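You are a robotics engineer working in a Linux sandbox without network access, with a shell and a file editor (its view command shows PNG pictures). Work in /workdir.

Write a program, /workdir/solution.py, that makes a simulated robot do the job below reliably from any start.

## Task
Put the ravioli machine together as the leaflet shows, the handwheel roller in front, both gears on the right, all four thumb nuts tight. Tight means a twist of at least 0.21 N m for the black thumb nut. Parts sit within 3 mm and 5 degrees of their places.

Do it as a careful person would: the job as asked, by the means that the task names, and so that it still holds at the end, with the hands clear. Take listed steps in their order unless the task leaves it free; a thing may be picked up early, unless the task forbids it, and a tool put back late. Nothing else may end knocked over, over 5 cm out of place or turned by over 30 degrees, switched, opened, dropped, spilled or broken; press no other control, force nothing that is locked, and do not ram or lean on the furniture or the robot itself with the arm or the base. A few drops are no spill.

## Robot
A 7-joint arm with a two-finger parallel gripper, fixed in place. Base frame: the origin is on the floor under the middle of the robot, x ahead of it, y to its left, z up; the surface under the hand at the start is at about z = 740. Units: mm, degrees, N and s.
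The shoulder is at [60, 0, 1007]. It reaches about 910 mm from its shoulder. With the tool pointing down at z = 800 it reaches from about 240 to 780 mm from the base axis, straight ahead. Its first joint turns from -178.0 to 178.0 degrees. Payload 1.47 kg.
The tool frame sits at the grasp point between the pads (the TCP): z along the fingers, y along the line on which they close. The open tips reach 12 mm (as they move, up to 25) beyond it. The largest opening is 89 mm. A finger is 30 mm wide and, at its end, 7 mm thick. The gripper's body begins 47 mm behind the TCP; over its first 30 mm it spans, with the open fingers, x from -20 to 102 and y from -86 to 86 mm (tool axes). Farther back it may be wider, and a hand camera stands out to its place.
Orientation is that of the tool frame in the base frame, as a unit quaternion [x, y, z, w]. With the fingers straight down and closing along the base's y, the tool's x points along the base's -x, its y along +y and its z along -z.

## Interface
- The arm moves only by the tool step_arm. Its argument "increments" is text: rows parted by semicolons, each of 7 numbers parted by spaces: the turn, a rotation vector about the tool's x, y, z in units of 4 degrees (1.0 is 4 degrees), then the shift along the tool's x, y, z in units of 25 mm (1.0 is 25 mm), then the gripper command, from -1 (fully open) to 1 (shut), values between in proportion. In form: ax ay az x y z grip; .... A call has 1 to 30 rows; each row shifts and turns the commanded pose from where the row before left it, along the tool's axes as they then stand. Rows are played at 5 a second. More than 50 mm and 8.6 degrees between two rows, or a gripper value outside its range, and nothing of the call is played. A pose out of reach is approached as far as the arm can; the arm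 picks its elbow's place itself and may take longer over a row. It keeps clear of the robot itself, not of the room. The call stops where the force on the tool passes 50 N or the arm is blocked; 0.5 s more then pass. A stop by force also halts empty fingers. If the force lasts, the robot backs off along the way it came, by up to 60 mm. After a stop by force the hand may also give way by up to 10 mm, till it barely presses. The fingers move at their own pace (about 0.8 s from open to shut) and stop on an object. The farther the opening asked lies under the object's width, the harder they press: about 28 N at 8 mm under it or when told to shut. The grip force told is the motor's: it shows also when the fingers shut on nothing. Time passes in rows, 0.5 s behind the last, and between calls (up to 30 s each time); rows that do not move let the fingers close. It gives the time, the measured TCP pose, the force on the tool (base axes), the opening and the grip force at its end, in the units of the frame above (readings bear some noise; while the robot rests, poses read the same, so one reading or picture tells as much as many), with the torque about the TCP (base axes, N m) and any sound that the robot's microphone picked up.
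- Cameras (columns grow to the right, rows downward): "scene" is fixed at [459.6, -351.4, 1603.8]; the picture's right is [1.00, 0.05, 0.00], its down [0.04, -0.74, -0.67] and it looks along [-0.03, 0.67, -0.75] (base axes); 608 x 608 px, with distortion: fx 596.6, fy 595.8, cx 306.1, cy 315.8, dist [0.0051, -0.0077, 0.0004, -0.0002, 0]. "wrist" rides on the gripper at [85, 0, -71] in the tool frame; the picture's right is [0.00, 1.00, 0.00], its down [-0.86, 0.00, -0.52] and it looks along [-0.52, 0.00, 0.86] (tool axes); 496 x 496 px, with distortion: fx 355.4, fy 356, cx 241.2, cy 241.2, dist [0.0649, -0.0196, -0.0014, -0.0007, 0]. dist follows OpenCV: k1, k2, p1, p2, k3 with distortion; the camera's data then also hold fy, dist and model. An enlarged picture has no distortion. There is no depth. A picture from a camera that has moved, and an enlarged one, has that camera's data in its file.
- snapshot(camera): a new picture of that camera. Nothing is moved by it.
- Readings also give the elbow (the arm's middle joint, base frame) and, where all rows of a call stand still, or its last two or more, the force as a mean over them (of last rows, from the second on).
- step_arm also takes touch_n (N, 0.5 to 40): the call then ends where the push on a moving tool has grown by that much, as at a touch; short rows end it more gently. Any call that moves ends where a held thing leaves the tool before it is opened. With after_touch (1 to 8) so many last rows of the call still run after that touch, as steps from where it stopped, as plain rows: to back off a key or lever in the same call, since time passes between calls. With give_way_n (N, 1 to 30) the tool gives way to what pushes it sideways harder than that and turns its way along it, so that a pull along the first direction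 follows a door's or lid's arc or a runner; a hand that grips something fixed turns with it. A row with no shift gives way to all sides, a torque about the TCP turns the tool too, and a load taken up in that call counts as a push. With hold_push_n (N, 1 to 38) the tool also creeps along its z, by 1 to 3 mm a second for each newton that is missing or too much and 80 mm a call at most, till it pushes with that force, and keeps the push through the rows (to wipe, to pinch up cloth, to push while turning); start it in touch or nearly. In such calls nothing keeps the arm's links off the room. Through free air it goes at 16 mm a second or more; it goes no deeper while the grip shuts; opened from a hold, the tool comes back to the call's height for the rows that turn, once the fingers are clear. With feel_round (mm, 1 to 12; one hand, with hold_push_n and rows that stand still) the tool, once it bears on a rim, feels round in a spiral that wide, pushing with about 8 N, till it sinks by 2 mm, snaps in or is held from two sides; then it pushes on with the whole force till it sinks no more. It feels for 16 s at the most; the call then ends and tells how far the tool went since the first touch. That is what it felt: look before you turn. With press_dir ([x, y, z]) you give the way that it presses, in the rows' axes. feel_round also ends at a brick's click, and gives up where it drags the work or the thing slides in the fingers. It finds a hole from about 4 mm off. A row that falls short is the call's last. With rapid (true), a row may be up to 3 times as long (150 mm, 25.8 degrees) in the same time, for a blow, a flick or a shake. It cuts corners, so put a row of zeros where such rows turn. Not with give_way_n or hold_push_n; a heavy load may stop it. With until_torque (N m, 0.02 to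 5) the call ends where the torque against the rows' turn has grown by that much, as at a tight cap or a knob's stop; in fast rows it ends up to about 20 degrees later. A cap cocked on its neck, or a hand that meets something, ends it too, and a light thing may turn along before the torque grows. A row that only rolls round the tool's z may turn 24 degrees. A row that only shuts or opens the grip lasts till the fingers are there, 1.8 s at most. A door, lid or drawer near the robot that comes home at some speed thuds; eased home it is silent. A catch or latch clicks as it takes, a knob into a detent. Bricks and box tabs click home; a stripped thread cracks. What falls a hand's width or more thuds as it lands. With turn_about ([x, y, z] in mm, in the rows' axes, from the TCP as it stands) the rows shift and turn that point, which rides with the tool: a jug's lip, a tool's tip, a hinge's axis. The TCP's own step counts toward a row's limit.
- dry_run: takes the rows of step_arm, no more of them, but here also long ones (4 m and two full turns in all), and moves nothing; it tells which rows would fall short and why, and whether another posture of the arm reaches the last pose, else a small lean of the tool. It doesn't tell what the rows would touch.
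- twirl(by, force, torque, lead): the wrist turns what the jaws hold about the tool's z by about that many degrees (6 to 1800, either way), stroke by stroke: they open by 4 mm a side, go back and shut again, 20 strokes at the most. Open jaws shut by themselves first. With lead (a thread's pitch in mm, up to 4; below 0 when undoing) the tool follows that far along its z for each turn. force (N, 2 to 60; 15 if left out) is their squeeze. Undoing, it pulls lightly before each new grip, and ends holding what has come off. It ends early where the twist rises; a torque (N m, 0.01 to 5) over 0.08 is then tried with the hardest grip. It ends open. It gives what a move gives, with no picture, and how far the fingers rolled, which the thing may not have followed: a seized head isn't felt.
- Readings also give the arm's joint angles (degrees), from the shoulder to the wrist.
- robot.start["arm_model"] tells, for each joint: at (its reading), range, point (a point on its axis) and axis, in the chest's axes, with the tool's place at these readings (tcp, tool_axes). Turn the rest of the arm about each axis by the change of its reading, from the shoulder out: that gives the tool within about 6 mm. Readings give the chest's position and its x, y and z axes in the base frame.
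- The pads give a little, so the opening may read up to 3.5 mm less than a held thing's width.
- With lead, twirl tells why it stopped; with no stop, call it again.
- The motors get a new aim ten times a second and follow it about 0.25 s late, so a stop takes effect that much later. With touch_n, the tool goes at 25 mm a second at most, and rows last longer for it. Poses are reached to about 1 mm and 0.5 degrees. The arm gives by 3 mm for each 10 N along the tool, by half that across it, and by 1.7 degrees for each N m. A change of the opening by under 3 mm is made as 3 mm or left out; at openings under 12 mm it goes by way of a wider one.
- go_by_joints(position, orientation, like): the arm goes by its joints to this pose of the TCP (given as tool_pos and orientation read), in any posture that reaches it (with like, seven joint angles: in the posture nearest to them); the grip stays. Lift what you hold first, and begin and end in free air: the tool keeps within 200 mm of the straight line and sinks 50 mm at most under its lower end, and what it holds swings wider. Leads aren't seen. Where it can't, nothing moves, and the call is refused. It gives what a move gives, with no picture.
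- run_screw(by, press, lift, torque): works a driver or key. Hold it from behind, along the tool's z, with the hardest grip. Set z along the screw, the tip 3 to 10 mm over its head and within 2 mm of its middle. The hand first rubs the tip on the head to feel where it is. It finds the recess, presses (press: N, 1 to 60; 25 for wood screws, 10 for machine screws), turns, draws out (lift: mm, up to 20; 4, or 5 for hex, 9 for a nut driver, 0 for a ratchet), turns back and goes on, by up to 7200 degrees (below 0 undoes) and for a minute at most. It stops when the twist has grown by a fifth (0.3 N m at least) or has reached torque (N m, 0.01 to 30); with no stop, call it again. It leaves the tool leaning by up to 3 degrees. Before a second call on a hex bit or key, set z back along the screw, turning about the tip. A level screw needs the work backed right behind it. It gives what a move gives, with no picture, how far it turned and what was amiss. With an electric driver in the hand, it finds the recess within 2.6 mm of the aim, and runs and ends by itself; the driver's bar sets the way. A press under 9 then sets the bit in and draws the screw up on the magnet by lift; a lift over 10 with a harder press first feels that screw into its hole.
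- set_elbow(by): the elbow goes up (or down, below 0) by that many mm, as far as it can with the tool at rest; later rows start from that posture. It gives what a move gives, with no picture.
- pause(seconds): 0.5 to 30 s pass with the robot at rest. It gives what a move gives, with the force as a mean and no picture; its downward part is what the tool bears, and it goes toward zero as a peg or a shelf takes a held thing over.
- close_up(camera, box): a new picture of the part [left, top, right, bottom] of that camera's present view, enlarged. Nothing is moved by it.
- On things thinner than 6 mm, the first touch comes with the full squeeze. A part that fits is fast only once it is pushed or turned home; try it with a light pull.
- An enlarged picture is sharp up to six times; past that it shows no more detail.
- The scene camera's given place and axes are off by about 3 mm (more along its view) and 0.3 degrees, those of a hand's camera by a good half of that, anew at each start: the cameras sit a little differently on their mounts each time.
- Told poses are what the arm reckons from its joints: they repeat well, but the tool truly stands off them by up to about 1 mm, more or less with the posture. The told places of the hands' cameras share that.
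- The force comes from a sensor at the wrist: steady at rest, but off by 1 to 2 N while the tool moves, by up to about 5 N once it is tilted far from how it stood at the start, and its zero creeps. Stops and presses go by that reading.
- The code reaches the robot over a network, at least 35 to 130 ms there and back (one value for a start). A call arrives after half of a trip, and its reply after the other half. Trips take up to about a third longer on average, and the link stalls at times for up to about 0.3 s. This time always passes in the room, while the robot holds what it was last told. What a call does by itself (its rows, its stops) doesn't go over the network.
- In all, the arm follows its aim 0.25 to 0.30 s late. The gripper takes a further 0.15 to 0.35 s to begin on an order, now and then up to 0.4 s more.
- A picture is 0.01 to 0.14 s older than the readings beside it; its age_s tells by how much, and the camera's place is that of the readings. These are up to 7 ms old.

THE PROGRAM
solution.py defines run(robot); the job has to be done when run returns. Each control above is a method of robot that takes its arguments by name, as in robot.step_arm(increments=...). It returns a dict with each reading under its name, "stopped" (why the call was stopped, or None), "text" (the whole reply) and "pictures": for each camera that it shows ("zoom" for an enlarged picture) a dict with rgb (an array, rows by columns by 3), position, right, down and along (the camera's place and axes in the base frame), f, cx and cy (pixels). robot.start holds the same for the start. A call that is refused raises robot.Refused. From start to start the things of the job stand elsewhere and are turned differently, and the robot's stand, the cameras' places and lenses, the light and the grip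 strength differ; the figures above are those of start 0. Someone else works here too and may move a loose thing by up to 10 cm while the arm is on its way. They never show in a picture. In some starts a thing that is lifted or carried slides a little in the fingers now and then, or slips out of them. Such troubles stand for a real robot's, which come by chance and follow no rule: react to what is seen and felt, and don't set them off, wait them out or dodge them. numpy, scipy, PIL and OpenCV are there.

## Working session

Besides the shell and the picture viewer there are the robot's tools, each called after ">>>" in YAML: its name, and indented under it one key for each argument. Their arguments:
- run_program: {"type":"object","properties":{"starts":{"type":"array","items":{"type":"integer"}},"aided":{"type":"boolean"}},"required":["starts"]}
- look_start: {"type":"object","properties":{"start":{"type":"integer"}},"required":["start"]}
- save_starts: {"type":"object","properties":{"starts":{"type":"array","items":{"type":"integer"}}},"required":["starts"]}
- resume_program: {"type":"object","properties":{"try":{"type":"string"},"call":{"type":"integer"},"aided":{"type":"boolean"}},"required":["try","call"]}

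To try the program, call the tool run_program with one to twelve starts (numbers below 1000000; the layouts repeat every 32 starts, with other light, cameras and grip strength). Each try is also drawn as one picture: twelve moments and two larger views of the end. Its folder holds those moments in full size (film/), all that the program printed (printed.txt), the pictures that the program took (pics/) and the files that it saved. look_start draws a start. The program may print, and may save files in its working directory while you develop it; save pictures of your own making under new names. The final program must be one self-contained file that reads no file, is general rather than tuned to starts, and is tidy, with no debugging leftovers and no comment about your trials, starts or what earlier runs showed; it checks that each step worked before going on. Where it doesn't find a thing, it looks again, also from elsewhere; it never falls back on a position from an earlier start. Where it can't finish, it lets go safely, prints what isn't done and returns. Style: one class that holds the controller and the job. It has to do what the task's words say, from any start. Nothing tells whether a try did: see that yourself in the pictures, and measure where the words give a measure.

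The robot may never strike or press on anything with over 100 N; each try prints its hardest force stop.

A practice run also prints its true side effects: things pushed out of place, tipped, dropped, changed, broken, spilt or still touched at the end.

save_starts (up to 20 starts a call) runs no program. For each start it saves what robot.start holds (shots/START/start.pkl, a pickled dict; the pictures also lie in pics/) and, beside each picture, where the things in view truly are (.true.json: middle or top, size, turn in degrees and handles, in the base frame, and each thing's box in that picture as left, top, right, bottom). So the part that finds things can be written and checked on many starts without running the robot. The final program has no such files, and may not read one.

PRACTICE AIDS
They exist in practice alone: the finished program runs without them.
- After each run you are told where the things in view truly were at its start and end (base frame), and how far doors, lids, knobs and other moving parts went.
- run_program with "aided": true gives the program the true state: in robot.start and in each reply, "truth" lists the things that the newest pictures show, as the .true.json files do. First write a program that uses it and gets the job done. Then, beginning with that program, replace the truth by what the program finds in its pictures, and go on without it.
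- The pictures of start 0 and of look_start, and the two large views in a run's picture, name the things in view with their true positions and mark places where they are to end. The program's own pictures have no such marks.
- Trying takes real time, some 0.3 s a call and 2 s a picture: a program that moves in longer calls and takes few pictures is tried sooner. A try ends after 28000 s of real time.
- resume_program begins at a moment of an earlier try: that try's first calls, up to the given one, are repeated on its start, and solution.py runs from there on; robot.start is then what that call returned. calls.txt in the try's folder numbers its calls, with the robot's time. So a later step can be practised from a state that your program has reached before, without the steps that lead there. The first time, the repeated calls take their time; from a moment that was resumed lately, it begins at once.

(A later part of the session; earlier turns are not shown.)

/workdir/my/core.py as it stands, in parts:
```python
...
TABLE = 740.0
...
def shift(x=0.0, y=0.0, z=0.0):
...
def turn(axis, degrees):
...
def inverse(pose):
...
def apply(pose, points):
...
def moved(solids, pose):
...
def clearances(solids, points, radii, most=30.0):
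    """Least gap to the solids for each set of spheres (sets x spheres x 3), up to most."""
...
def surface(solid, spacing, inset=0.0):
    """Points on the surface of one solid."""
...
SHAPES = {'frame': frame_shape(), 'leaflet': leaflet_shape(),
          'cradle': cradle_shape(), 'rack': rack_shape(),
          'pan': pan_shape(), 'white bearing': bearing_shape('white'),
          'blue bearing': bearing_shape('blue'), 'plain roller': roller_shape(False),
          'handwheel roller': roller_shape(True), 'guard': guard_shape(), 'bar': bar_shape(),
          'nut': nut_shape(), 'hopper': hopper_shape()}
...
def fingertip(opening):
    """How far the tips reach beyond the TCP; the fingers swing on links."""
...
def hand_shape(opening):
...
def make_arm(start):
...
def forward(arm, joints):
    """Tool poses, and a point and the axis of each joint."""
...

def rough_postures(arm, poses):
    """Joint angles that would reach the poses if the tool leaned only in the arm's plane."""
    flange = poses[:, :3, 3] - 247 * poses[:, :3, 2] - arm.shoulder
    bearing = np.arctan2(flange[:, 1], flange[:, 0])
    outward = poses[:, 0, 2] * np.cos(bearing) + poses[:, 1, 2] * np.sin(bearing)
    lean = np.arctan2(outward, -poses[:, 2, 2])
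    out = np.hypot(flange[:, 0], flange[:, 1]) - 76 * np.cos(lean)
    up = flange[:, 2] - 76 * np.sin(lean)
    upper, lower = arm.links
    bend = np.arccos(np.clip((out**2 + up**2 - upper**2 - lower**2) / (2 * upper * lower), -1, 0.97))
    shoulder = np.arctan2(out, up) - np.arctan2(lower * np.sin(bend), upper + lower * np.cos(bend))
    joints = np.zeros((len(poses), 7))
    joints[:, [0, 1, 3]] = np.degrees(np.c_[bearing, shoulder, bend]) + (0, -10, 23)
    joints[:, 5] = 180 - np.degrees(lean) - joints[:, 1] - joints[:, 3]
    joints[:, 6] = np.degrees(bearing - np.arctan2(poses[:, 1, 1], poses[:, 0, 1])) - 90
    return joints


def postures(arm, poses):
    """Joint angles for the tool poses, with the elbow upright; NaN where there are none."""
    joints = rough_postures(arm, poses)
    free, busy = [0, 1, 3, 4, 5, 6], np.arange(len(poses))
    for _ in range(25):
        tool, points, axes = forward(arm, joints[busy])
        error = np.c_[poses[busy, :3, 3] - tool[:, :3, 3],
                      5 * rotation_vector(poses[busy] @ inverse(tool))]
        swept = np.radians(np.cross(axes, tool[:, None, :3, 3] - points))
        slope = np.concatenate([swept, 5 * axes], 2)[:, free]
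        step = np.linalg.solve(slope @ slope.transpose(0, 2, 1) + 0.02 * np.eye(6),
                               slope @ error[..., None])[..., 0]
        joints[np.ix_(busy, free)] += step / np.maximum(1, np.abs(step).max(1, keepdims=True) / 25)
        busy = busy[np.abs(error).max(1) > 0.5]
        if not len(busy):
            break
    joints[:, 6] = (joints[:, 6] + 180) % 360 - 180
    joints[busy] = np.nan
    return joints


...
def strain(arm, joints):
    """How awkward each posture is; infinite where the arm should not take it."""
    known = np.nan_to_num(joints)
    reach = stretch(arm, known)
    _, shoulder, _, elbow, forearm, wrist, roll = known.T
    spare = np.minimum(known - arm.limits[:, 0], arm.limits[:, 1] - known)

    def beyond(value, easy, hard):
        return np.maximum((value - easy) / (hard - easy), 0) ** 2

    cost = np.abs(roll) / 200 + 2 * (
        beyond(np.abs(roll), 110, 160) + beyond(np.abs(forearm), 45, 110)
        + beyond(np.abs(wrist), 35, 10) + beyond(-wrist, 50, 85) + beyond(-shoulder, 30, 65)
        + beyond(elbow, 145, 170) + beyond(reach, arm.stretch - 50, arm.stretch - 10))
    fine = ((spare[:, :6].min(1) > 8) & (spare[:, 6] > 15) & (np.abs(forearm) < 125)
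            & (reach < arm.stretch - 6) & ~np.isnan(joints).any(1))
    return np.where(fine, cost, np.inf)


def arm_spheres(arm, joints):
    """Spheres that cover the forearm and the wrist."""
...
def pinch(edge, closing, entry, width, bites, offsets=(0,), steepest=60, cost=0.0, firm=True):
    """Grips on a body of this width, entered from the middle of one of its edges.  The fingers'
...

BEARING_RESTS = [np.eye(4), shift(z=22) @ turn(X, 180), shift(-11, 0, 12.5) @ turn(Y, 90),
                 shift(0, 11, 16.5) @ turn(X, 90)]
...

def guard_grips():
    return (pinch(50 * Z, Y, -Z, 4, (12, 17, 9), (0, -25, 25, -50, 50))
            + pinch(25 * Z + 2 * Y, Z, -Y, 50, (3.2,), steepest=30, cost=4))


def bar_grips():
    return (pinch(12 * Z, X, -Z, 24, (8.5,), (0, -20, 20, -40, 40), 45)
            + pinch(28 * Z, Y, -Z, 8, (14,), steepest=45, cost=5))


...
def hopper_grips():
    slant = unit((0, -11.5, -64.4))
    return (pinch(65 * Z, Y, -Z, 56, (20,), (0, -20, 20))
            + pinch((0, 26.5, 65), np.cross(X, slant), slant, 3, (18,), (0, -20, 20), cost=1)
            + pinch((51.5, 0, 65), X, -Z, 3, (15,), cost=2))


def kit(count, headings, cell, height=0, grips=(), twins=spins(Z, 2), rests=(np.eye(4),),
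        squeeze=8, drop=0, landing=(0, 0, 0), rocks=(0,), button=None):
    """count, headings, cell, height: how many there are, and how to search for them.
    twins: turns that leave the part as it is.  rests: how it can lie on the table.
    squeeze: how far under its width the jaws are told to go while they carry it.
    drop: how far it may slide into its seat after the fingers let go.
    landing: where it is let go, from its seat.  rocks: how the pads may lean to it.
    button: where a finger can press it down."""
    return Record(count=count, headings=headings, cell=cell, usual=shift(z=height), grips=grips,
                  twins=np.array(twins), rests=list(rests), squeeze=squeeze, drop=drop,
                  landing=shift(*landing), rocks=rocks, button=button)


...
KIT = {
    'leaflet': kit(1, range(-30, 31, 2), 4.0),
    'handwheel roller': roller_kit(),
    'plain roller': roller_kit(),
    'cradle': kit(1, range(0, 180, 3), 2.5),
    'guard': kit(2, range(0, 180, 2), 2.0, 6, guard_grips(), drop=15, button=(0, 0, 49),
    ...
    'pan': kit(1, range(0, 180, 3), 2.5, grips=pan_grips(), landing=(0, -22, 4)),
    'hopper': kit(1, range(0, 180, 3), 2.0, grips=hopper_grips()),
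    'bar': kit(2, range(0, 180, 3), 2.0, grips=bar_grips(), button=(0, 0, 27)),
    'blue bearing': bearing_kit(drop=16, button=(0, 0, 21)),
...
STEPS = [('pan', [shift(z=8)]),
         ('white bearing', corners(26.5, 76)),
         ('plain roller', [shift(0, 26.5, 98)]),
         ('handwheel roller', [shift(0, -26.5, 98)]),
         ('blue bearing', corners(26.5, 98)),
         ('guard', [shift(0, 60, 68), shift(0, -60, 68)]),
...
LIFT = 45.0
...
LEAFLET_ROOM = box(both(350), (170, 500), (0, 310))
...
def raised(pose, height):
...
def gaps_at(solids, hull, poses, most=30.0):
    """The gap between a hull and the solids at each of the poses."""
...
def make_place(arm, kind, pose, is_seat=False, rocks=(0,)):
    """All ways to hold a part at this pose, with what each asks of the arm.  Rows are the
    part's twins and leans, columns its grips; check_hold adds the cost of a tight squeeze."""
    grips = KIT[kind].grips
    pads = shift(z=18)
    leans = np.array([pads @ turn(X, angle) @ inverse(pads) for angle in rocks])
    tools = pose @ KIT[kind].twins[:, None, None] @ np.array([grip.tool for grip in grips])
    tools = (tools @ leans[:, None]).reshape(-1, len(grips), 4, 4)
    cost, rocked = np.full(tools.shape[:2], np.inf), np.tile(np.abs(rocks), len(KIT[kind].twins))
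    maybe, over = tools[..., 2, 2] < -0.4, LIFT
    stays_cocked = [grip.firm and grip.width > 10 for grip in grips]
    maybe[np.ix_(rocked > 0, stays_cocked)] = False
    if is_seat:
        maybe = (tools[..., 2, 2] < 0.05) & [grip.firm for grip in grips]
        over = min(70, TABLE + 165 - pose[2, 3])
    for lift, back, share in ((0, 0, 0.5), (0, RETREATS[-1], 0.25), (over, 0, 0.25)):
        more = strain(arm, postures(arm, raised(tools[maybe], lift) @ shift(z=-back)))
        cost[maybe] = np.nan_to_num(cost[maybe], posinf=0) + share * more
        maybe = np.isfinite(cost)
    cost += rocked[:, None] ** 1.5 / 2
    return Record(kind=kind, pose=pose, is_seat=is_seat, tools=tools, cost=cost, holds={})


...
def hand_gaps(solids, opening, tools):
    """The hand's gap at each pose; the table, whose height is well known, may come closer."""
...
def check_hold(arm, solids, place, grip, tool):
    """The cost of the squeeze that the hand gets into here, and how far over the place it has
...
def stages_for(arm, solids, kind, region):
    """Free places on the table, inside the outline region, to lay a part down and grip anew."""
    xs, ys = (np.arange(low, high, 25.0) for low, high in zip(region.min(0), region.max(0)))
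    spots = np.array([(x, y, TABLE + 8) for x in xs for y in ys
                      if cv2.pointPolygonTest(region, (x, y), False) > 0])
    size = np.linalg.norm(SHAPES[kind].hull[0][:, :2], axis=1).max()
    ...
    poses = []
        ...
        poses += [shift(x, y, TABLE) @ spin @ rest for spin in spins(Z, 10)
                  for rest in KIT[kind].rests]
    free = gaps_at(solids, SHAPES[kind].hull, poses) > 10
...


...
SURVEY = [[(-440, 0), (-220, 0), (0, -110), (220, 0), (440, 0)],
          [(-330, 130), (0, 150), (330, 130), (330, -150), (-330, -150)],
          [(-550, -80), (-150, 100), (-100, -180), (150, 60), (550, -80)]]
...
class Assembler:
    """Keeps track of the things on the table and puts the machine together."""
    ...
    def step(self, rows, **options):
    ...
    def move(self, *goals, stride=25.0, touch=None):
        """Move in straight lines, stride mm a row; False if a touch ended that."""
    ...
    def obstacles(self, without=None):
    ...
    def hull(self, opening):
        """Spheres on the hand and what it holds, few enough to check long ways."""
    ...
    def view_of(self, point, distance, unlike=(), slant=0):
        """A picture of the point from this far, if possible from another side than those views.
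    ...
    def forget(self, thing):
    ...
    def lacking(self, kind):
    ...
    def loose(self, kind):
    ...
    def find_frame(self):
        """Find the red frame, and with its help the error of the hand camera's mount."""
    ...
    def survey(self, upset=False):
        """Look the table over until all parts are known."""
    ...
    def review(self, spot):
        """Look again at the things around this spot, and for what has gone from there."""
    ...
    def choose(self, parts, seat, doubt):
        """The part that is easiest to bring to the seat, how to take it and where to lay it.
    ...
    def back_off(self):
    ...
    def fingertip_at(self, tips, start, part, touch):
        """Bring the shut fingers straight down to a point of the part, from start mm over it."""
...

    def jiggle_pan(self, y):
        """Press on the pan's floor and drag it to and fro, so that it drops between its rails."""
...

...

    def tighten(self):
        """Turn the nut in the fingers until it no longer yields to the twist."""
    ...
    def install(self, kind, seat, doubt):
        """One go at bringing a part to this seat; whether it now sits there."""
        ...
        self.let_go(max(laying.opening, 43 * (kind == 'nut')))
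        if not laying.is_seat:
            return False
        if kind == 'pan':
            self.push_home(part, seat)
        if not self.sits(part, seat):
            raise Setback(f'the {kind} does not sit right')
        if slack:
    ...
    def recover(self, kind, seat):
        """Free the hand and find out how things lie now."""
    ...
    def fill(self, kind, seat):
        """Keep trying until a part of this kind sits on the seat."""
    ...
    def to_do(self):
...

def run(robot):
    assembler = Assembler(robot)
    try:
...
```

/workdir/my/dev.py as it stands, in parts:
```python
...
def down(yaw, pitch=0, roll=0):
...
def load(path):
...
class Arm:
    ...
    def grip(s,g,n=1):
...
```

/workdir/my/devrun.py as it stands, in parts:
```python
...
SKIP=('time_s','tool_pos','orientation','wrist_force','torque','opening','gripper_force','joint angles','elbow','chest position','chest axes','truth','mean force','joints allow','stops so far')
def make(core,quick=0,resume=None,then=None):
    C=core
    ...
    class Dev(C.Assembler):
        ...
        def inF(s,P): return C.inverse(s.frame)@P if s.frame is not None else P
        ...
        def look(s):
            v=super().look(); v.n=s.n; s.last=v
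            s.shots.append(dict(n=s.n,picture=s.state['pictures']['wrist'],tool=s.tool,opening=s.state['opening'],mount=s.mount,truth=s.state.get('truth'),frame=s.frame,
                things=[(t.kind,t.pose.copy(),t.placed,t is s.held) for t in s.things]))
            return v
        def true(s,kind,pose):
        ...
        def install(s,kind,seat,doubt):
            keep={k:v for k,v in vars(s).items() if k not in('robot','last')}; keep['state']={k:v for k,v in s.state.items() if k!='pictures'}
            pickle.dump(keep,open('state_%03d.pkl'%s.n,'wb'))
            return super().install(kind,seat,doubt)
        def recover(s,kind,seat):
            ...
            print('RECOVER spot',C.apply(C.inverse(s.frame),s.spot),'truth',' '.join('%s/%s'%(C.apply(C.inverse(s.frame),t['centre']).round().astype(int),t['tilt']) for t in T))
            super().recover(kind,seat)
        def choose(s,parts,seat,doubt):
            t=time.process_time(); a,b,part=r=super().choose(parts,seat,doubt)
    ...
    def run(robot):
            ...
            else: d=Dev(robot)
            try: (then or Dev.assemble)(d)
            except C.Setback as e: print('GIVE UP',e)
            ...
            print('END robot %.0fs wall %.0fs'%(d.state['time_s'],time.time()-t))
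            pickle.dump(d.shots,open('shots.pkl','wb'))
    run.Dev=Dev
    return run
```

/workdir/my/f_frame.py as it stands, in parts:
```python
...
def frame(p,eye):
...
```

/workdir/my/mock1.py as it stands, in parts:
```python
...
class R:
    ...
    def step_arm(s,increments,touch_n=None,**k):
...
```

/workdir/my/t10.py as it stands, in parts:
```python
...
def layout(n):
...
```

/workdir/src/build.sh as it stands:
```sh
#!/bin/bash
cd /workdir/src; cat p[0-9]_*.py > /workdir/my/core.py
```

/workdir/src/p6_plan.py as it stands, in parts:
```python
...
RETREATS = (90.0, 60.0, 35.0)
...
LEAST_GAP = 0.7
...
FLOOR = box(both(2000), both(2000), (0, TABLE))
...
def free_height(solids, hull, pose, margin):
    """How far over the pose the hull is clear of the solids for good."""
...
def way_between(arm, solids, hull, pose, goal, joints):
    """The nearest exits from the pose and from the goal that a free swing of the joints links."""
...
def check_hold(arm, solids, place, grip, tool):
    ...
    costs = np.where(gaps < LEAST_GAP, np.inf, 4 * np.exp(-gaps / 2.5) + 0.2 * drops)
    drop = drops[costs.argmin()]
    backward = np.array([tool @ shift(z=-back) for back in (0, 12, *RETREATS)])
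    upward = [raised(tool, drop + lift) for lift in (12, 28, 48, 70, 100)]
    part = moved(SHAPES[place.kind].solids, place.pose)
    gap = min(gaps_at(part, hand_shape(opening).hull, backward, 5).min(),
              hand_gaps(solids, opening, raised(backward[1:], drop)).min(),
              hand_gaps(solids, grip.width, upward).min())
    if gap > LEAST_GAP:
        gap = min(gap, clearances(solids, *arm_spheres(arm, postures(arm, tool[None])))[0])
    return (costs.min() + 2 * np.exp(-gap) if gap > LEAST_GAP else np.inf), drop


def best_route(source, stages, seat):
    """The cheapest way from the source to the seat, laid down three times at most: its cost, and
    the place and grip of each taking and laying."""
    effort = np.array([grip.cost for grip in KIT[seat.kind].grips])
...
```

```bash
cd /workdir/my; ./lg 029 43 174 184 | grep -v "frame error" | cut -c1-190; ./lg 029 43 267 285 | grep -v "frame error" | cut -c1-190; echo; ./lg 029 38 38 42 | cut -c1-150; for r in 026_start2 026_start10 026_start12 026_start15 029_start39 029_start43 029_start45 029_start46; do awk '/white bearing/{exit} / w0\.[0-9]/{printf "%s ", $0 "\n"}' ../runs/$r/log.txt | sed -E 's/.*\[ *([-0-9.]+) +([-0-9.]+) +([-0-9.]+)\] F\[ *[-0-9.]+ +[-0-9.]+ +([-0-9.]+)\] w0.. ?(T?).*/\2,\3,\4\5/' | sed -n 4,11p | tr '\n' ' '; echo; done
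```

```text
   #174 409s step_t [-164.9  128.3   39.0] F[0.1 0.2 0.0] w35.6 
   #175 410s step_ [-164.9  128.3   39.1] F[0.1 0.2 0.2] w24.8 
   #176 413s step_t [-165.0  128.5   84.1] F[-0.2  0.3 -0.5] w24.8 
   #177 414s step_ [-164.5  128.9  139.0] F[ 0.3  0.0 -0.6] w24.8 
   #178 416s go_by [ -0.5  88.8 201.5] F[ 0.3 -3.1  2.4] w19.5 ['heard: thud', 'stopped: the held thing left the tool; the commanded pose is now the measured one']
Setback: the blue bearing slipped out of the fingers.
RECOVER spot [ -0.5  89.4 162.5] truth [ 69 200  11]/0 [ -85 -112   11]/0 [-86  26 109]/0 [-86 -27 109]/0
   #180 418s go_by [  1.0 100.5 237.1] F[-0.1  0.1 -1.1] w19.5 
   #181 420s step_ [  0.9 101.2 237.1] F[-0.4  0.0 -0.9] w88.1 
   #183 424s go_by [ -2.3  64.6 236.7] F[-0.7  0.3 -0.1] w88.1 
gather 2 views 2s: blu[ 69 202   0] lacking []
== #184 blue bearing -> [85.0 26.5 98.0]  from [ -84.8 -110.2    0.0] w25 c4.3 tilt60 | seat drop 16.0 tilt60 (2s cpu)
   #267 633s step_t [256.1 -35.2  29.2] F[-0.1  0.2  0.1] w34.0 
   #268 634s step_ [256.1 -35.2  29.3] F[0.3 0.2 0.1] w24.1 
   #269 637s step_t [255.9 -34.8  74.1] F[-0.1  0.2 -1.3] w24.1 
   #270 638s step_ [256.8 -34.2 129.7] F[-0.4  0.4  0.7] w6.9 ['stopped in row 4: the held thing left the tool; the commanded pose is now the measured one']
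Setback: the bar slipped out of the fingers.
RECOVER spot [256.7 -33.7 100.5] truth [ 159 -157   14]/0 [244 -35  12]/90
   #272 641s go_by [281.8 -35.8 236.0] F[-0.3  0.4 -1.1] w15.5 
   #273 643s step_ [282.0 -35.9 235.9] F[-0.3  0.1 -1.3] w87.5 
   #275 646s go_by [245.2 -32.1 237.2] F[ 0.5  0.3 -0.2] w87.5 
gather 2 views 1s:  lacking ['bar']
   #277 652s go_by [ 302.3 -106.3  273.3] F[-0.6  0.1 -0.4] w87.5 
   #279 655s go_by [111.3  68.4 222.8] F[-1.6  0.9  0.4] w87.5 
gather 4 views 2s:  lacking ['bar']
== #280 bar -> [-85.0   0.0 120.0]  from [ 159.8 -156.5   -0.0] w24 c0.0 tilt0 | seat drop 0.0 tilt0 (0s cpu)
   #281 659s step_ [110.5  68.5 222.1] F[-1.6  1.1  0.5] w34.0 
   #282 662s go_by [ 159.7 -156.8  143.3] F[-0.1  0.2  0.1] w34.0 
   #283 664s step_t [ 159.8 -157.0  118.6] F[0.0 0.4 0.0] w34.0 
line_up moved [-0.7  0.3 -0.0] [0.0 0.0 0.1] credit 0.66 TRUE-ours [-0.5 -0.9 -1.5] tilt 0
   #285 668s step_t [ 158.9 -155.7   29.1] F[0.0 0.3 0.0] w34.0 

   #39 89s step_t [468.5  24.9  45.1] F[ 0.2 -0.1  0.9] w19.6 TOUCH 
   #40 91s step_ [469.4  23.0 121.3] F[ 0.2 -0.2 -0.2] w19.6 
Setback: the fingers met something at the pan.
RECOVER spot [509.4 -36.0  -0.0] truth [546  55  10]/0
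   #42 93s go_by [518.5 -28.7 238.4] F[ 0.5 -0.3 -0.2] w19.6 
22.3,41.1,0.2 22.6,38.0,0.5T 23.2,38.0,3.8 21.2,38.1,2.0 56.2,37.4,0.1 -24.7,36.7,0.8 -24.6,36.7,1.1T -23.8,36.4,5.2 
21.9,40.4,0.0 21.8,38.1,0.7T 23.4,37.9,4.1 20.9,38.0,2.0 55.2,36.9,-0.4 -25.3,36.3,-0.1T -24.5,36.3,6.4 -25.5,37.1,-0.1 
22.2,41.2,0.3 22.2,40.6,0.6T 22.6,37.9,5.3 21.2,37.9,0.5 56.9,38.1,0.1 -24.0,36.2,0.0 -23.7,36.1,0.6T -23.3,36.0,5.4 
22.2,40.4,-0.3 23.0,37.8,0.1T 23.5,37.5,4.6 20.6,37.7,0.0 56.3,38.2,-0.2 -25.1,36.1,-0.1 -25.0,35.7,0.0T -24.1,35.5,5.2 
21.5,41.8,0.2 23.0,37.6,0.5T 23.4,37.6,5.5 21.3,37.9,0.5 56.2,37.5,-0.2 -24.9,36.1,0.5T -24.3,36.1,5.4 -26.0,38.1,0.2 
22.4,40.4,0.0 22.4,38.4,0.5T 23.2,38.4,4.9 21.1,38.3,0.2 55.7,38.0,-0.1 -24.4,40.3,-0.1T -24.3,36.5,5.8 -26.2,38.9,0.0 
22.0,40.8,0.1 22.2,38.2,0.3T 23.4,38.1,4.8 20.8,38.0,2.6 55.6,37.5,0.3 -24.9,39.9,0.4T -24.3,36.1,5.9 -26.2,38.0,0.1 
22.5,41.1,-0.1 22.0,38.3,0.1T 23.2,38.3,4.4 21.2,38.3,2.0 55.5,37.6,-0.1 -25.1,36.5,0.6T -24.0,36.5,4.0 -26.3,38.5,-0.1 
```

```bash
cd /workdir/src; python3 - <<'E'
s=open('p8_job.py').read()
old=s[s.index("    def jiggle_pan(self, y):"):s.index("    def tighten(self):")]
new='''    def over_pan(self, y):
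        """The tool's pose with the fingertips inside the pan, clear of its floor."""
        return shift(*apply(self.frame, (0, y, 20 + fingertip(0))) - self.tool[:3, 3]) @ self.tool

    def jiggle_pan(self, y):
        """Press on the pan's floor and drag it to and fro, so that it drops between its rails;
        whether the floor is felt to be down."""
        self.move(self.over_pan(y), stride=10)
        self.move(raised(self.tool, -12), stride=3, touch=3)
        across = np.r_[0, 0, 0, self.frame[:3, 0] @ self.tool[:3, :3] / 25]
        self.step(np.outer((0, 0, 2, 1.5, 0, -2, -3, -2, 0, 2, 0.5, 0), across), hold_push_n=5)
        floor = self.tool[2, 3] - fingertip(0) - TABLE
        self.move(raised(self.tool, 8), stride=5)
        return floor < 13.3

    def push_home(self, part, seat):
        """With a fingertip: the pan slides in from the front, all else goes down."""
        if part.kind == 'pan':
            self.fingertip_at(apply(self.frame, (0, 22, 20)), 25, part, 8)
            for _ in range(3):
                self.jiggle_pan(22)
                self.move(self.over_pan(56.5), stride=4, touch=8)
                if self.jiggle_pan(-25):
                    break
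            self.move(raised(self.tool, 150))
        else:
            high = part.pose[2, 3] - seat[2, 3]
            self.fingertip_at(apply(seat, KIT[part.kind].button), high + 15, part, 15)
            self.back_off()

'''
s=s.replace(old,new)
s=s.replace('''        if not laying.is_seat:
            return False
        if kind == 'pan':''','''        if not laying.is_seat:
            if part.pose[2, 2] < 0.9:
                self.forget(part)
                self.review(self.spot)
            return False
        if kind == 'pan':''')
open('p8_job.py','w').write(s)

s=open('p5_kit.py').read()
s=s.replace('''BEARING_RESTS = [np.eye(4)''','''def lying(kind, axis, *angles):
    """A part turned by each of these angles and set down on the table."""
    points = np.vstack([surface(solid, 2) for solid in SHAPES[kind].solids])
    poses = []
    for angle in angles:
        turned = apply(turn(axis, angle), points)
        poses.append(shift(*-turned[:, :2].mean(0), -turned[:, 2].min()) @ turn(axis, angle))
    return poses


BEARING_RESTS = [np.eye(4)''')
s=s.replace('''            + pinch(28 * Z, Y, -Z, 8, (14,), steepest=45, cost=5))''','''            + pinch(28 * Z, Y, -Z, 8, (14,), steepest=45, cost=5)
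            + pinch((12, 0, 6), Z, -X, 12, (10,), (-23, 23, -40, 40), 45, firm=False))''')
s=s.replace('''            + pinch((51.5, 0, 65), X, -Z, 3, (15,), cost=2))''','''            + pinch((51.5, 0, 65), X, -Z, 3, (15,), cost=2)
            + pinch((0, 14, 1.5), Z, -Y, 3, (18,), (-76, 76), 45, firm=False))''')
s=s.replace('''        squeeze=8, drop=0, landing''','''        brinks=(), squeeze=8, drop=0, landing''')
s=s.replace('''rests: how it can lie on the table.
''','''rests: how it can lie on the table.
    brinks: how it can be set on an edge, to topple the right way up.
''')
s=s.replace('''rests=list(rests), squeeze=squeeze, drop=drop,
                  landing''','''rests=list(rests), brinks=list(brinks), squeeze=squeeze,
                  drop=drop, landing''')
s=s.replace('''grips=hopper_grips()),''','''grips=hopper_grips(),
                  rests=lying('hopper', X, 0, 80)),''')
s=s.replace('''grips=bar_grips(), button=(0, 0, 27)),''','''grips=bar_grips(), button=(0, 0, 27),
               rests=lying('bar', Y, 0, 90, 120), brinks=lying('bar', Y, 48)),''')
open('p5_kit.py','w').write(s)
s=open('p6_plan.py').read()
s=s.replace("tools[..., 2, 2] < -0.4, LIFT","tools[..., 2, 2] < -0.3, LIFT")
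s=s.replace("for rest in KIT[kind].rests]","for rest in KIT[kind].rests + KIT[kind].brinks]")
open('p6_plan.py','w').write(s)
E
sh build.sh; cd ../my; cat t10.py | head -30; ls *.pkl; cat > t30.py <<'E'
"""plan feasibility for upset parts lying near their start place"""
import sys,time; sys.path.insert(0,'/workdir/my')
import core as C, t10, pickle, numpy as np
from core import *
np.set_printoptions(precision=1,suppress=True,linewidth=200)
def world(n,kind,k):
    start=pickle.load(open(f'/workdir/shots/{n}/start.pkl','rb')); T,F=t10.layout(n); T[0].placed=True
    d=Assembler(Record(start=start)); d.frame=F; d.things=T; d.unseen=moved(LEAFLET_ROOM,F)[:d.lacking('leaflet')]
    d.region=cv2.convexHull(np.float32([t.pose[:2,3] for t in T]))[:,0]
    for t in T: t.pushed=False
    for kk,seats in STEPS:
        for i,seat in enumerate(seats):
            if kk==kind and i==k: return d,F@seat
            L=d.loose(kk)
            if L: L[0].pose=F@seat; L[0].placed=True
if __name__=='__main__':
    kind,k,r=sys.argv[1],int(sys.argv[2]),int(sys.argv[3]); rng=np.random.default_rng(1)
    for n in map(int,sys.argv[4:]):
        d,seat=world(n,kind,k); part=d.loose(kind)[0]; p0=part.pose[:2,3].copy()
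        for _ in range(300):
            part.pose=shift(*p0+rng.normal(size=2)*40,TABLE)@turn(Z,rng.random()*360)@KIT[kind].rests[r]
            if gaps_at(d.obstacles(part),SHAPES[kind].hull,[part.pose])[0]>1: break
        out=[]; t=time.time()
        for it in range(4):
            try: a,b,_=d.choose([part],seat,0)
            except Setback: out.append('NONE'); break
            out.append('w%d t%.0f>%s t%.0f'%(a.grip.width,np.degrees(np.arccos(min(1,-a.tool[2,2]))),'seat' if b.is_seat else 'stage(%.0f)'%np.degrees(np.arccos(b.place[2,2].clip(-1,1))),np.degrees(np.arccos(min(1,-b.tool[2,2])))))
            if b.is_seat: break
            part.pose=b.place
        print(n,' | '.join(out),'%.0fs'%(time.time()-t),flush=True)
E
(python3 t30.py guard 1 1 0 2 4 5 6 7 8 9 10 11 12 13 > /tmp/a.txt 2>&1 & (python3 t30.py bar 1 1 0 2 4 5 6 7;python3 t30.py bar 1 2 8 9 10; python3 t30.py hopper 0 1 0 2 4 5 6 7 8 9 10 11 12) > /tmp/b.txt 2>&1; wait); cat /tmp/a.txt /tmp/b.txt
```

```text
"""offline planner test on the detected layouts"""
from data import *
def layout(n):
    T=pickle.load(open(f'/workdir/my/things{n}.pkl','rb')); F=T[0].pose
    T=[Record(kind=t.kind,pose=t.pose,placed=False) for t in T]
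    G=[t for t in T if t.kind=='guard']; rack=[t for t in T if t.kind=='rack'][0]
    if apart(G[0].pose,G[1].pose)[0]<20:
        a=inverse(rack.pose)@G[0].pose; G[1].pose=rack.pose@shift(0,-2*a[1,3],0)@a
    if not [t for t in T if t.kind=='plain roller']:
        h=[t for t in T if t.kind=='handwheel roller'][0]; T.append(Record(kind='plain roller',pose=h.pose@shift(0,80,0),placed=False))
    return T,F
def describe(h):
    z=h.tool[:3,2]; return 'w%d c%.1f tilt%d drop%d'%(h.grip.width,h.grip.cost,np.degrees(np.arccos(min(1,-z[2]))),h.drop)
def main(n):
    T,F=layout(n); arm=make_arm(pickle.load(open(f'/workdir/shots/{n}/start.pkl','rb')))
    region=cv2.convexHull(np.array([t.pose[:2,3] for t in T],np.float32))[:,0]
    base=rod((60,0,0),(60,0,1100),110)
    for kind,seats in STEPS:
        for seat in seats:
            t0=time.time(); s=''
            for leg in range(4):
                loose=[t for t in T if t.kind==kind and not t.placed]
                if not loose: s+=' NONE'; break
                best=(np.inf,)
                for staged in (0,1):
                    for part in loose:
                        solids=np.vstack([base,solids_of([t for t in T if t is not part])])
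                        goal=make_place(arm,kind,F@seat@KIT[kind].landing,True)
                        src=make_place(arm,kind,part.pose,rocks=KIT[kind].rocks)
                        r=plan(arm,solids,src,stages_for(arm,solids,kind,region) if staged else [],goal,best[0])
bar.pkl
blue.pkl
frame.pkl
frame2.pkl
guard.pkl
guards.pkl
hopper.pkl
pan.pkl
things0.pkl
things1.pkl
things10.pkl
things11.pkl
things12.pkl
things13.pkl
things14.pkl
things15.pkl
things2.pkl
things3.pkl
things4.pkl
things5.pkl
things6.pkl
things7.pkl
things8.pkl
things9.pkl
white.pkl
0 NONE 3s
2 NONE 2s
4 NONE 2s
5 NONE 3s
6 NONE 2s
7 NONE 2s
8 NONE 3s
9 NONE 3s
10 NONE 3s
11 NONE 3s
12 NONE 2s
13 NONE 3s
0 w12 t0>stage(48) t42 | w8 t48>seat t0 8s
2 w12 t0>stage(48) t42 | w8 t48>seat t0 8s
4 w12 t0>stage(48) t42 | w8 t48>seat t0 8s
5 w12 t0>stage(48) t42 | w8 t48>seat t0 8s
6 w12 t0>stage(48) t42 | w8 t48>seat t0 8s
7 w12 t0>stage(48) t42 | w8 t48>seat t0 9s
8 w12 t33>stage(48) t44 | w8 t48>seat t0 7s
9 w12 t41>stage(48) t50 | w8 t48>seat t0 7s
10 w12 t41>stage(48) t50 | w8 t48>seat t0 8s
0 w3 t10>stage(80) t10 | w3 t70>seat t10 3s
2 NONE 3s
4 w3 t71>seat t18 0s
5 w3 t10>stage(80) t10 | w3 t70>seat t10 3s
6 w3 t10>stage(80) t10 | w3 t70>seat t10 4s
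7 w3 t31>stage(80) t31 | w3 t70>seat t10 3s
8 w3 t70>seat t10 0s
9 w3 t65>seat t15 0s
10 w3 t71>seat t18 0s
11 w3 t10>stage(80) t10 | w3 t70>seat t10 4s
12 NONE 2s
```

```bash
cd /workdir/my; cat > t31.py <<'E'
from t30 import *
for n in (0,2,4,5,6,9,12):
    d,seat=world(n,'guard',1); part=d.loose('guard')[0]
    G=KIT['guard'].grips; idx=[i for i,g in enumerate(G) if g.width==50]
    P=make_place(d.arm,'guard',seat,True)
    tools=P.tools[:,idx].reshape(-1,4,4); q=postures(d.arm,tools); st=strain(d.arm,q)
    print(n,'frame dist',np.linalg.norm(d.frame[:2,3]-d.arm.shoulder[:2]).round(),'finite',np.isfinite(P.cost[:,idx]).sum(),'ik',(~np.isnan(q[:,0])).sum(),'strain',np.isfinite(st).sum())
    if n in(0,2):
      for t,qq,s in zip(tools,q,st):
        if (d.frame[:3,:3].T@t[:3,2])[1]>0: print('  ',d.frame[:3,:3].T@t[:3,2],qq,s,check_hold(d.arm,d.obstacles(part),P,G[idx[0]],t), hand_gaps(d.obstacles(part),56,[raised(t,h) for h in (15,25,35,45)]))
print(d.arm.limits.T)
E
python3 t31.py
```

```text
0 frame dist 558.0 finite 0 ik 10 strain 0
   [ 0.5  0.9 -0. ] [ 77.6  59.9   0.  129.8  63.1 -94.5 -81.3] inf (np.float64(0.17283669229066814), np.float64(0.0)) [10.   8.1  7.2  7.6]
   [ 0.5  0.9 -0. ] [ 77.6  59.9   0.  129.9  63.1 -94.4  98.7] inf (np.float64(0.17283669229066814), np.float64(0.0)) [10.   8.1  7.2  7.6]
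   [ 0.3  1.  -0. ] [  67.5   60.     0.   137.8   39.1 -104.1  -78.8] inf (inf, np.float64(0.0)) [10.   8.2  7.3  7.7]
   [ 0.3  1.  -0. ] [  67.5   60.     0.   137.9   39.1 -104.   101.2] inf (inf, np.float64(0.0)) [10.   8.2  7.3  7.7]
   [ 0.  1. -0.] [  54.6   60.7    0.   140.2   10.5 -110.6  -86.3] inf (inf, np.float64(0.0)) [10.   8.3  7.3  7.7]
   [ 0.  1. -0.] [  54.6   60.7    0.   140.2   10.5 -110.5   93.7] inf (inf, np.float64(0.0)) [10.   8.3  7.3  7.7]
   [-0.3  1.  -0. ] [  41.7   60.6    0.   140.3  -19.3 -109.8  -96.7] inf (np.float64(0.17283669229067133), np.float64(0.0)) [10.   8.2  7.3  7.7]
   [-0.3  1.  -0. ] [  41.6   60.6    0.   140.3  -19.3 -109.7   83.3] inf (np.float64(0.17283669229067133), np.float64(0.0)) [10.   8.2  7.3  7.7]
   [-0.5  0.9 -0. ] [  29.3   59.8    0.   136.4  -46.7 -101.4 -101.7] inf (np.float64(0.24834843743270052), np.float64(0.0)) [10.   8.1  7.2  7.6]
   [-0.5  0.9 -0. ] [  29.2   59.8    0.   136.5  -46.7 -101.2   78.3] inf (np.float64(0.2483484374327115), np.float64(0.0)) [10.   8.1  7.2  7.6]
2 frame dist 610.0 finite 0 ik 10 strain 0
   [0.5 0.9 0. ] [ 56.8  60.2   0.  127.6  42.2 -95.8 -84.7] inf (inf, np.float64(0.0)) [10.   8.1  7.2  7.6]
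   [0.5 0.9 0. ] [ 56.8  60.2   0.  127.7  42.2 -95.8  95.3] inf (inf, np.float64(0.0)) [10.   8.1  7.2  7.6]
   [0.3 1.  0. ] [  45.8   60.     0.   132.3   16.2 -101.8  -86.6] inf (inf, np.float64(0.0)) [10.   8.2  7.3  7.7]
   [0.3 1.  0. ] [  45.8   59.9    0.   132.3   16.3 -101.8   93.4] inf (inf, np.float64(0.0)) [10.   8.2  7.3  7.7]
   [0. 1. 0.] [  33.9   60.     0.   132.1  -11.2 -101.8  -92.3] inf (np.float64(0.1728366922906791), np.float64(0.0)) [10.   8.3  7.3  7.7]
   [0. 1. 0.] [  33.9   60.     0.   132.1  -11.1 -101.8   87.7] inf (np.float64(0.1728366922906791), np.float64(0.0)) [10.   8.3  7.3  7.7]
   [-0.3  1.   0. ] [ 22.5  60.1   0.  128.5 -37.7 -96.9 -95.3] inf (np.float64(0.3261531971217322), np.float64(0.0)) [10.   8.2  7.3  7.7]
   [-0.3  1.   0. ] [ 22.5  60.1   0.  128.6 -37.6 -96.9  84.7] inf (np.float64(0.3261531971217322), np.float64(0.0)) [10.   8.2  7.3  7.7]
   [-0.5  0.9  0. ] [ 14.   61.7   0.  118.8 -60.9 -90.2 -90.4] inf (np.float64(0.7469190847044729), np.float64(0.0)) [10.   8.1  7.2  7.6]
   [-0.5  0.9  0. ] [ 14.   61.6   0.  118.8 -60.9 -90.2  89.6] inf (np.float64(0.7469190847044751), np.float64(0.0)) [10.   8.1  7.2  7.6]
4 frame dist 511.0 finite 0 ik 10 strain 0
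5 frame dist 459.0 finite 0 ik 12 strain 2
6 frame dist 493.0 finite 0 ik 10 strain 0
9 frame dist 507.0 finite 0 ik 10 strain 0
12 frame dist 569.0 finite 2 ik 10 strain 2
[[-175. -116. -175.   -3. -175.  -95. -175.]
 [ 175.  118.  175.  181.  175.  178.  175.]]
```

```bash
cd /workdir/src; python3 - <<'E'
s=open('p4_arm.py').read()
old=s[s.index("def rough_postures"):s.index("def postures")]
new='''def rough_postures(arm, poses):
    """Joint angles that would reach the poses if the tool leaned only in the arm's plane.
    For a level tool the forearm turns over, which keeps the wrist above the hand."""
    flange = poses[:, :3, 3] - 247 * poses[:, :3, 2] - arm.shoulder
    bearing = np.arctan2(flange[:, 1], flange[:, 0])
    outward = poses[:, 0, 2] * np.cos(bearing) + poses[:, 1, 2] * np.sin(bearing)
    leftward = poses[:, 1, 2] * np.cos(bearing) - poses[:, 0, 2] * np.sin(bearing)
    is_level = poses[:, 2, 2] > -0.17
    lean = np.where(is_level, -np.pi / 2, np.arctan2(outward, -poses[:, 2, 2]))
    out = np.hypot(flange[:, 0], flange[:, 1]) - 76 * np.cos(lean)
    up = flange[:, 2] - 76 * np.sin(lean)
    upper, lower = arm.links
    bend = np.arccos(((out**2 + up**2 - upper**2 - lower**2) / (2 * upper * lower)).clip(-1, 0.97))
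    shoulder = np.arctan2(out, up) - np.arctan2(lower * np.sin(bend), upper + lower * np.cos(bend))
    joints = np.zeros((len(poses), 7))
    joints[:, [0, 1, 3]] = np.degrees(np.c_[bearing, shoulder, bend]) + (0, -10, 23)
    joints[:, 4] = is_level * np.degrees(np.arctan2(leftward, -outward))
    joints[:, 5] = np.where(is_level, 90, 180 - np.degrees(lean) - joints[:, 1] - joints[:, 3])
    rest = inverse(forward(arm, joints)[0]) @ poses
    joints[:, 6] = np.degrees(np.arctan2(rest[:, 1, 0] - rest[:, 0, 1], rest[:, 0, 0] + rest[:, 1, 1]))
    return joints


'''
s=s.replace(old,new)
s=s.replace('''    fine = ((spare[:, :6].min(1) > 8) & (spare[:, 6] > 15) & (np.abs(forearm) < 125)
''','''    fine = ((spare[:, :6].min(1) > 8) & (spare[:, 6] > 15) & ((np.abs(forearm) < 125) | (wrist > 25))
''')
open('p4_arm.py','w').write(s)
s=open('p5_kit.py').read()
s=s.replace('''            + pinch(25 * Z + 2 * Y, Z, -Y, 50, (3.2,), steepest=30, cost=4))''','''            + pinch(25 * Z + 2 * Y, Z, -Y, 50, (3.2,), steepest=30, cost=4)
            + pinch(25 * Z + 2 * Y, Z, -Y, 50, (3.2,), steepest=7, cost=4))''')
open('p5_kit.py','w').write(s)
E
sh build.sh; cd ../my; python3 t31.py | cut -c1-150 | awk 'NR<=15 || /frame/'; cat > t32.py <<'E'
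import sys; sys.path.insert(0,'/workdir/my'); sys.path.insert(0,'/workdir/my/versions')
import core as C, v1, pickle, numpy as np
st=pickle.load(open('/workdir/shots/0/start.pkl','rb')); arm=C.make_arm(st); rng=np.random.default_rng(0)
P=np.array([C.turn(C.Z,rng.uniform(-90,90))@C.shift(rng.uniform(350,850),0,rng.uniform(770,1050))@C.turn(C.Z,rng.uniform(0,360))@C.turn(C.X,180+rng.uniform(0,75))@C.turn(C.Z,rng.uniform(0,360)) for _ in range(3000)])
a,b=v1.postures(arm,P),C.postures(arm,P); sa,sb=v1.strain(arm,a),C.strain(arm,b)
fa,fb=np.isfinite(sa),np.isfinite(sb); print(fa.sum(),fb.sum(),(fa&fb).sum(),(np.abs(a-b).max(1)[fa&fb]>1).sum())
E
python3 t32.py
```

```text
0 frame dist 558.0 finite 10 ik 12 strain 10
   [ 0.5  0.9 -0. ] [  78.    28.4    0.   145.1 -116.7   87.1   84.2] 2.8557086959890285 (np.float64(0.17283669229066814), np.float64(0.0)) [10.   8.
   [ 0.5  0.9 -0. ] [  77.9   28.3    0.   145.1 -116.7   87.   -95.9] 2.9156418791864396 (np.float64(0.17283669229066814), np.float64(0.0)) [10.   8.
   [ 0.3  1.  -0. ] [  69.9   25.2    0.   153.5 -139.9   89.1   89.2] 4.939445049214788 (inf, np.float64(0.0)) [10.   8.2  7.3  7.7]
   [ 0.3  1.  -0. ] [  69.9   25.2    0.   153.5 -139.9   89.   -90.8] 4.951144205237422 (inf, np.float64(0.0)) [10.   8.2  7.3  7.7]
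   [ 0.  1. -0.] [  56.    23.8    0.   158.  -168.8   91.9   90.4] inf (inf, np.float64(0.0)) [10.   8.3  7.3  7.7]
   [ 0.  1. -0.] [  55.9   23.8    0.   158.  -168.9   91.7  -89.6] inf (inf, np.float64(0.0)) [10.   8.3  7.3  7.7]
   [-0.3  1.  -0. ] [ 39.4  23.9   0.  157.7 159.6  91.6  89.5] 7.180987564881754 (np.float64(0.17283669229067133), np.float64(0.0)) [10.   8.2  7.3  
   [-0.3  1.  -0. ] [ 39.4  23.9   0.  157.7 159.6  91.4 -90.5] 7.185762093663835 (np.float64(0.17283669229067133), np.float64(0.0)) [10.   8.2  7.3  
   [-0.5  0.9 -0. ] [ 27.3  25.9   0.  151.6 132.5  88.4  91.9] 4.220470444175812 (np.float64(0.24834843743270052), np.float64(0.0)) [10.   8.1  7.2  
   [-0.5  0.9 -0. ] [ 27.3  25.8   0.  151.6 132.5  88.2 -88.1] 4.202390587883569 (np.float64(0.2483484374327115), np.float64(0.0)) [10.   8.1  7.2  7
   [ 0.1  1.  -0. ] [  63.2   24.3    0.   156.6 -154.6   90.8   90.4] 6.568327139867878 (inf, np.float64(0.0)) [10.   8.3  7.3  7.7]
   [ 0.1  1.  -0. ] [  63.2   24.2    0.   156.6 -154.6   90.7  -89.6] 6.568528753775756 (inf, np.float64(0.0)) [10.   8.3  7.3  7.7]
2 frame dist 610.0 finite 8 ik 12 strain 8
   [0.5 0.9 0. ] [  56.8   29.     0.   143.3 -137.8   84.3   84.9] 4.504820670372235 (inf, np.float64(0.0)) [10.   8.1  7.2  7.6]
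4 frame dist 511.0 finite 10 ik 12 strain 10
5 frame dist 459.0 finite 2 ik 14 strain 6
6 frame dist 493.0 finite 8 ik 12 strain 12
9 frame dist 507.0 finite 10 ik 12 strain 10
12 frame dist 569.0 finite 10 ik 12 strain 10
1928 1928 1925 1
```

```bash
cd /workdir/src; python3 - <<'E'
s=open('p6_plan.py').read()
old=s[s.index("    drop = drops[costs.argmin()]"):s.index("def best_route")]
new='''    backward = np.array([tool @ shift(z=-back) for back in (0, 12, *RETREATS)])
    part = moved(SHAPES[place.kind].solids, place.pose)
    spare = min(gaps_at(part, hand_shape(opening).hull, backward, 5).min(),
                clearances(solids, *arm_spheres(arm, postures(arm, tool[None])))[0])
    for index in sorted({0, costs.argmin()}, reverse=True) if spare > LEAST_GAP else []:
        upward = [raised(tool, drops[index] + lift) for lift in (12, 28, 48, 70, 100)]
        gap = min(spare, hand_gaps(solids, opening, raised(backward[1:], drops[index])).min(),
                  hand_gaps(solids, grip.width, upward).min())
        if gap > LEAST_GAP:
            return costs[index] + 2 * np.exp(-gap), drops[index]
    return np.inf, 0


'''
s=s.replace(old,new); open('p6_plan.py','w').write(s)
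E
sh build.sh; cd ../my; python3 - <<'E'
s=open('t30.py').read()
s=s.replace("            if b.is_seat: break\n","""            d.held=part; d.in_hand=inverse(a.tool)@a.place; S=np.vstack([d.obstacles(),FLOOR]); A=raised(a.tool,45)
            hover=max(free_height(S,SHAPES[kind].hull,b.place,11),b.drop+15)
            w=way_between(d.arm,S,d.hull(a.grip.width),A,raised(b.tool,hover),postures(d.arm,A[None])[0]); d.held=None
            out[-1]+=' way %d,%d'%(w[0].length,w[1].length) if w else ' NOWAY'
            if b.is_seat: out[-1]+=' c%.1f drop%d %s'%(b.grip.cost,b.drop,postures(d.arm,b.tool[None])[0].round()); break
""")
open('t30.py','w').write(s)
E
(python3 t30.py guard 1 1 0 2 4 5 6 7 > /tmp/a.txt 2>&1 & python3 t30.py guard 1 1 8 9 10 11 12 13 14 > /tmp/b.txt 2>&1; wait); cat /tmp/a.txt /tmp/b.txt
```

```text
0 NONE 3s
2 NONE 3s
4 NONE 3s
5 NONE 3s
6 w50 t30>seat t90 way 95,150 c5.7 drop7 [-23.  23.   0. 162. 127.  93. -94.] 4s
7 NONE 3s
8 NONE 3s
9 w50 t7>seat t90 way 25,55 c4.4 drop0 [  54.   22.    0.  167. -164.   99.  -88.] 3s
10 NONE 3s
11 NONE 3s
12 NONE 3s
13 NONE 3s
14 w50 t15>seat t90 way 95,150 c4.8 drop0 [ 11.  23.   0. 160. 131.  92.  88.] 1s
```

```bash
cd /workdir/my; cat > t33.py <<'E'
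from t30 import *
rng=np.random.default_rng(1)
for n in (0,2,4,5,7):
    d,seat=world(n,'guard',1); part=d.loose('guard')[0]; p0=part.pose[:2,3].copy()
    for _ in range(300):
        part.pose=shift(*p0+rng.normal(size=2)*40,TABLE)@turn(Z,rng.random()*360)@KIT['guard'].rests[1]
        if gaps_at(d.obstacles(part),SHAPES['guard'].hull,[part.pose])[0]>1: break
    G=KIT['guard'].grips; idx=[i for i,g in enumerate(G) if g.width==50]
    P=make_place(d.arm,'guard',part.pose); S=make_place(d.arm,'guard',seat,True); so=d.obstacles(part)
    print(n,'gap %.0f'%gaps_at(so,SHAPES['guard'].hull,[part.pose])[0],'dist %.0f'%np.linalg.norm(part.pose[:2,3]-d.arm.shoulder[:2]))
    print('  src',P.cost[0,idx]); print('  chk',np.array([check_hold(d.arm,so,P,G[i],P.tools[0,i])[0] for i in idx])); print('  seat',np.array([min(S.cost[k,i]+check_hold(d.arm,so,S,G[i],S.tools[k,i])[0] for k in (0,1)) for i in idx]))
E
python3 t33.py
```

```text
0 gap 4 dist 715
  src [inf inf inf inf 0.8 1.2 0.4 0.5 0.5 0.4 2.1 2.7]
  chk [inf inf inf inf inf inf inf inf inf inf inf inf]
  seat [2.9 3.  8.1 8.2 inf inf 7.5 7.5 4.5 4.5 9.9 9.9]
2 gap 1 dist 586
  src [0.4 0.5 0.5 0.4 0.6 0.3 0.8 0.3 1.1 0.3 0.5 0.4]
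  chk [inf inf inf inf inf inf inf inf inf inf inf inf]
  seat [ 7.6  7.6 10.3 10.3  inf  inf  5.2  5.2  3.8  3.7  inf  inf]
4 gap 5 dist 552
  src [0.4 0.6 0.5 0.4 0.7 0.3 1.1 0.2 1.4 0.2 0.6 0.3]
  chk [inf inf inf inf inf inf inf inf inf inf inf inf]
  seat [ 8.   8.   8.8  8.8 11.6 11.6  6.6  6.6  5.6  5.6  inf  inf]
5 gap 7 dist 606
  src [inf inf 0.1 2.3 0.2 1.9 0.5 1.2 1.5 1.5 0.1 2.1]
  chk [inf inf inf inf inf inf inf inf inf inf inf inf]
  seat [inf inf inf inf inf inf inf inf 4.8 4.8 inf inf]
7 gap 5 dist 778
  src [inf inf inf inf inf inf inf inf inf inf inf inf]
  chk [inf 0.6 inf 0.5 0.5 0.5 0.5 0.5 0.6 0.6 0.5 0.5]
  seat [3.9 4.  9.3 9.3 inf inf 5.9 5.9 3.7 3.6 inf inf]
```

```bash
cd /workdir/src; python3 - <<'E'
s=open('p5_kit.py').read()
old=s[s.index("def guard_grips"):s.index("def bar_grips")]
new='''def guard_grips():
    grips = pinch(50 * Z, Y, -Z, 4, (12, 17, 9), (0, -25, 25, -50, 50))
    for steepest in (7, 30):
        grips += pinch(25 * Z + 2 * Y, Z, -Y, 50, (3.2,), (0, -35, 35, -68, 68), steepest, cost=4)
    return grips


'''
s=s.replace(old,new); open('p5_kit.py','w').write(s)
E
sh build.sh; cd ../my; python3 - <<'E'
s=open('devrun.py').read()
s=s.replace("def make(core,quick=0,resume=None,then=None):","def make(core,quick=0,resume=None,then=None,drops=None):")
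s=s.replace('''            s.shots.append(dict(n=s.n,picture=s.state['pictures']['wrist'],''','''            p=s.state['pictures']['wrist']; os.makedirs('sh',exist_ok=True)
            pickle.dump(dict(n=s.n,picture={**p,'rgb':cv2.imencode('.jpg',p['rgb'],[1,97,cv2.IMWRITE_JPEG_SAMPLING_FACTOR,cv2.IMWRITE_JPEG_SAMPLING_FACTOR_444])[1]},''')
s=s.replace('''for t in s.things]))
            return v''','''for t in s.things]),open('sh/%03d.pkl'%s.n,'wb'))
            return v''')
s=s.replace("            pickle.dump(d.shots,open('shots.pkl','wb'))\n","")
s=s.replace('''    def run(robot):
''','''        # fault injection (practice only): the harness opens the fingers by itself
        armed=None
        def fumble(s):
            part=s.held; print('FUMBLE',part.kind,'at',s.inF(part.pose)[:3,3])
            g=1-(s.opening+7)/44.4; s.n+=1; s.armed=None
            s.robot.step_arm(increments='0 0 0 0 0 0 %.3f; 0 0 0 0 0 0 %.3f; 0 0 0 0 0 -0.4 %.3f'%(g,g,g))
            s.step([np.zeros(6)]*3)
        def lift(s,part,hold):
            if s.armed==0:
                s.move(C.raised(s.tool,s.rng.uniform(30,42)),touch=20); s.fumble()
            super().lift(part,hold)
        def swing(s,pose,joints):
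            if s.armed and s.held:
                f=max(s.armed-0.25,0)/0.75; q=np.array(s.state['joint angles']); q=q+f*(joints-q); s.armed=None
                if f: super().swing(C.forward(s.arm,q[None])[0][0],q)
                s.fumble()
            super().swing(pose,joints)
        def drill(s):
            s.rng=np.random.default_rng(int(abs(s.robot.start['pictures']['wrist']['f'])*1e3)+drops.get('seed',0))
            s.find_frame(); s.survey(); s.region=cv2.convexHull(np.float32([t.pose[:2,3] for t in s.things]))[:,0]
            for kind,seat in s.to_do():
                if kind not in drops: continue
                if not s.loose(kind): continue
                try:
                    times,low,high=drops[kind]
                    for k in range(times):
                        s.armed=max(s.rng.uniform(low,high),0)
                        for _ in range(4):
                            try: s.install(kind,seat,0)
                            except C.Setback as e:
                                print('Setback:',e); s.recover(kind,seat)
                                if 'can take' in str(e) or not s.loose(kind): raise
                            if s.armed is None: break
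                    s.armed=None
                    if any(k==kind and np.allclose(x,seat) for k,x in s.to_do()): s.fill(kind,seat)
                except C.Setback as e: print('SKIP',kind,e); s.armed=None
    def run(robot):
''')
s=s.replace("(then or Dev.assemble)(d)","(then or (Dev.drill if drops else Dev.assemble))(d)")
s=s.replace('''            super().recover(kind,seat)
''','''            if drops and s.lacking(kind) and not s.held:
                known=[C.apply(t.pose,C.SHAPES[kind].hull[0].mean(0)) for t in s.things if t.kind==kind]
                new=[t for t in T if all(np.linalg.norm(t['centre']-k)>16 for k in known)]
                V=[]; at=np.r_[(new[0]['centre'] if new else s.spot)[:2],C.TABLE+10]
                for d,sl in ((330,10),(330,10),(380,25),(380,25)): V+=s.view_of(at,d,V,sl)
                pickle.dump(dict(kind=kind,views=[v.n for v in V],truth=new,spot=s.spot,state=s.last_state),open('case_%03d.pkl'%s.n,'wb'))
                print('CASE',s.n,kind,[(C.apply(C.inverse(s.frame),t['centre']).round(),t['tilt']) for t in new])
            super().recover(kind,seat)
''')
s=s.replace('''open('state_%03d.pkl'%s.n,'wb'))
''','''open('state_%03d.pkl'%s.n,'wb')); s.last_state=s.n
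''')
open('devrun.py','w').write(s)
E
cd ..; cat > solution.py <<'E'
import sys; sys.path.insert(0,'/workdir/my')
import core, devrun
core.SURVEY[1:] = []
run = devrun.make(core, quick=4, drops={'guard':(2,-0.8,0.6),'bar':(2,-0.2,0.8),'hopper':(2,-0.3,0.7),'pan':(1,0.1,0.7)})
E
```

```text
(no output)
```

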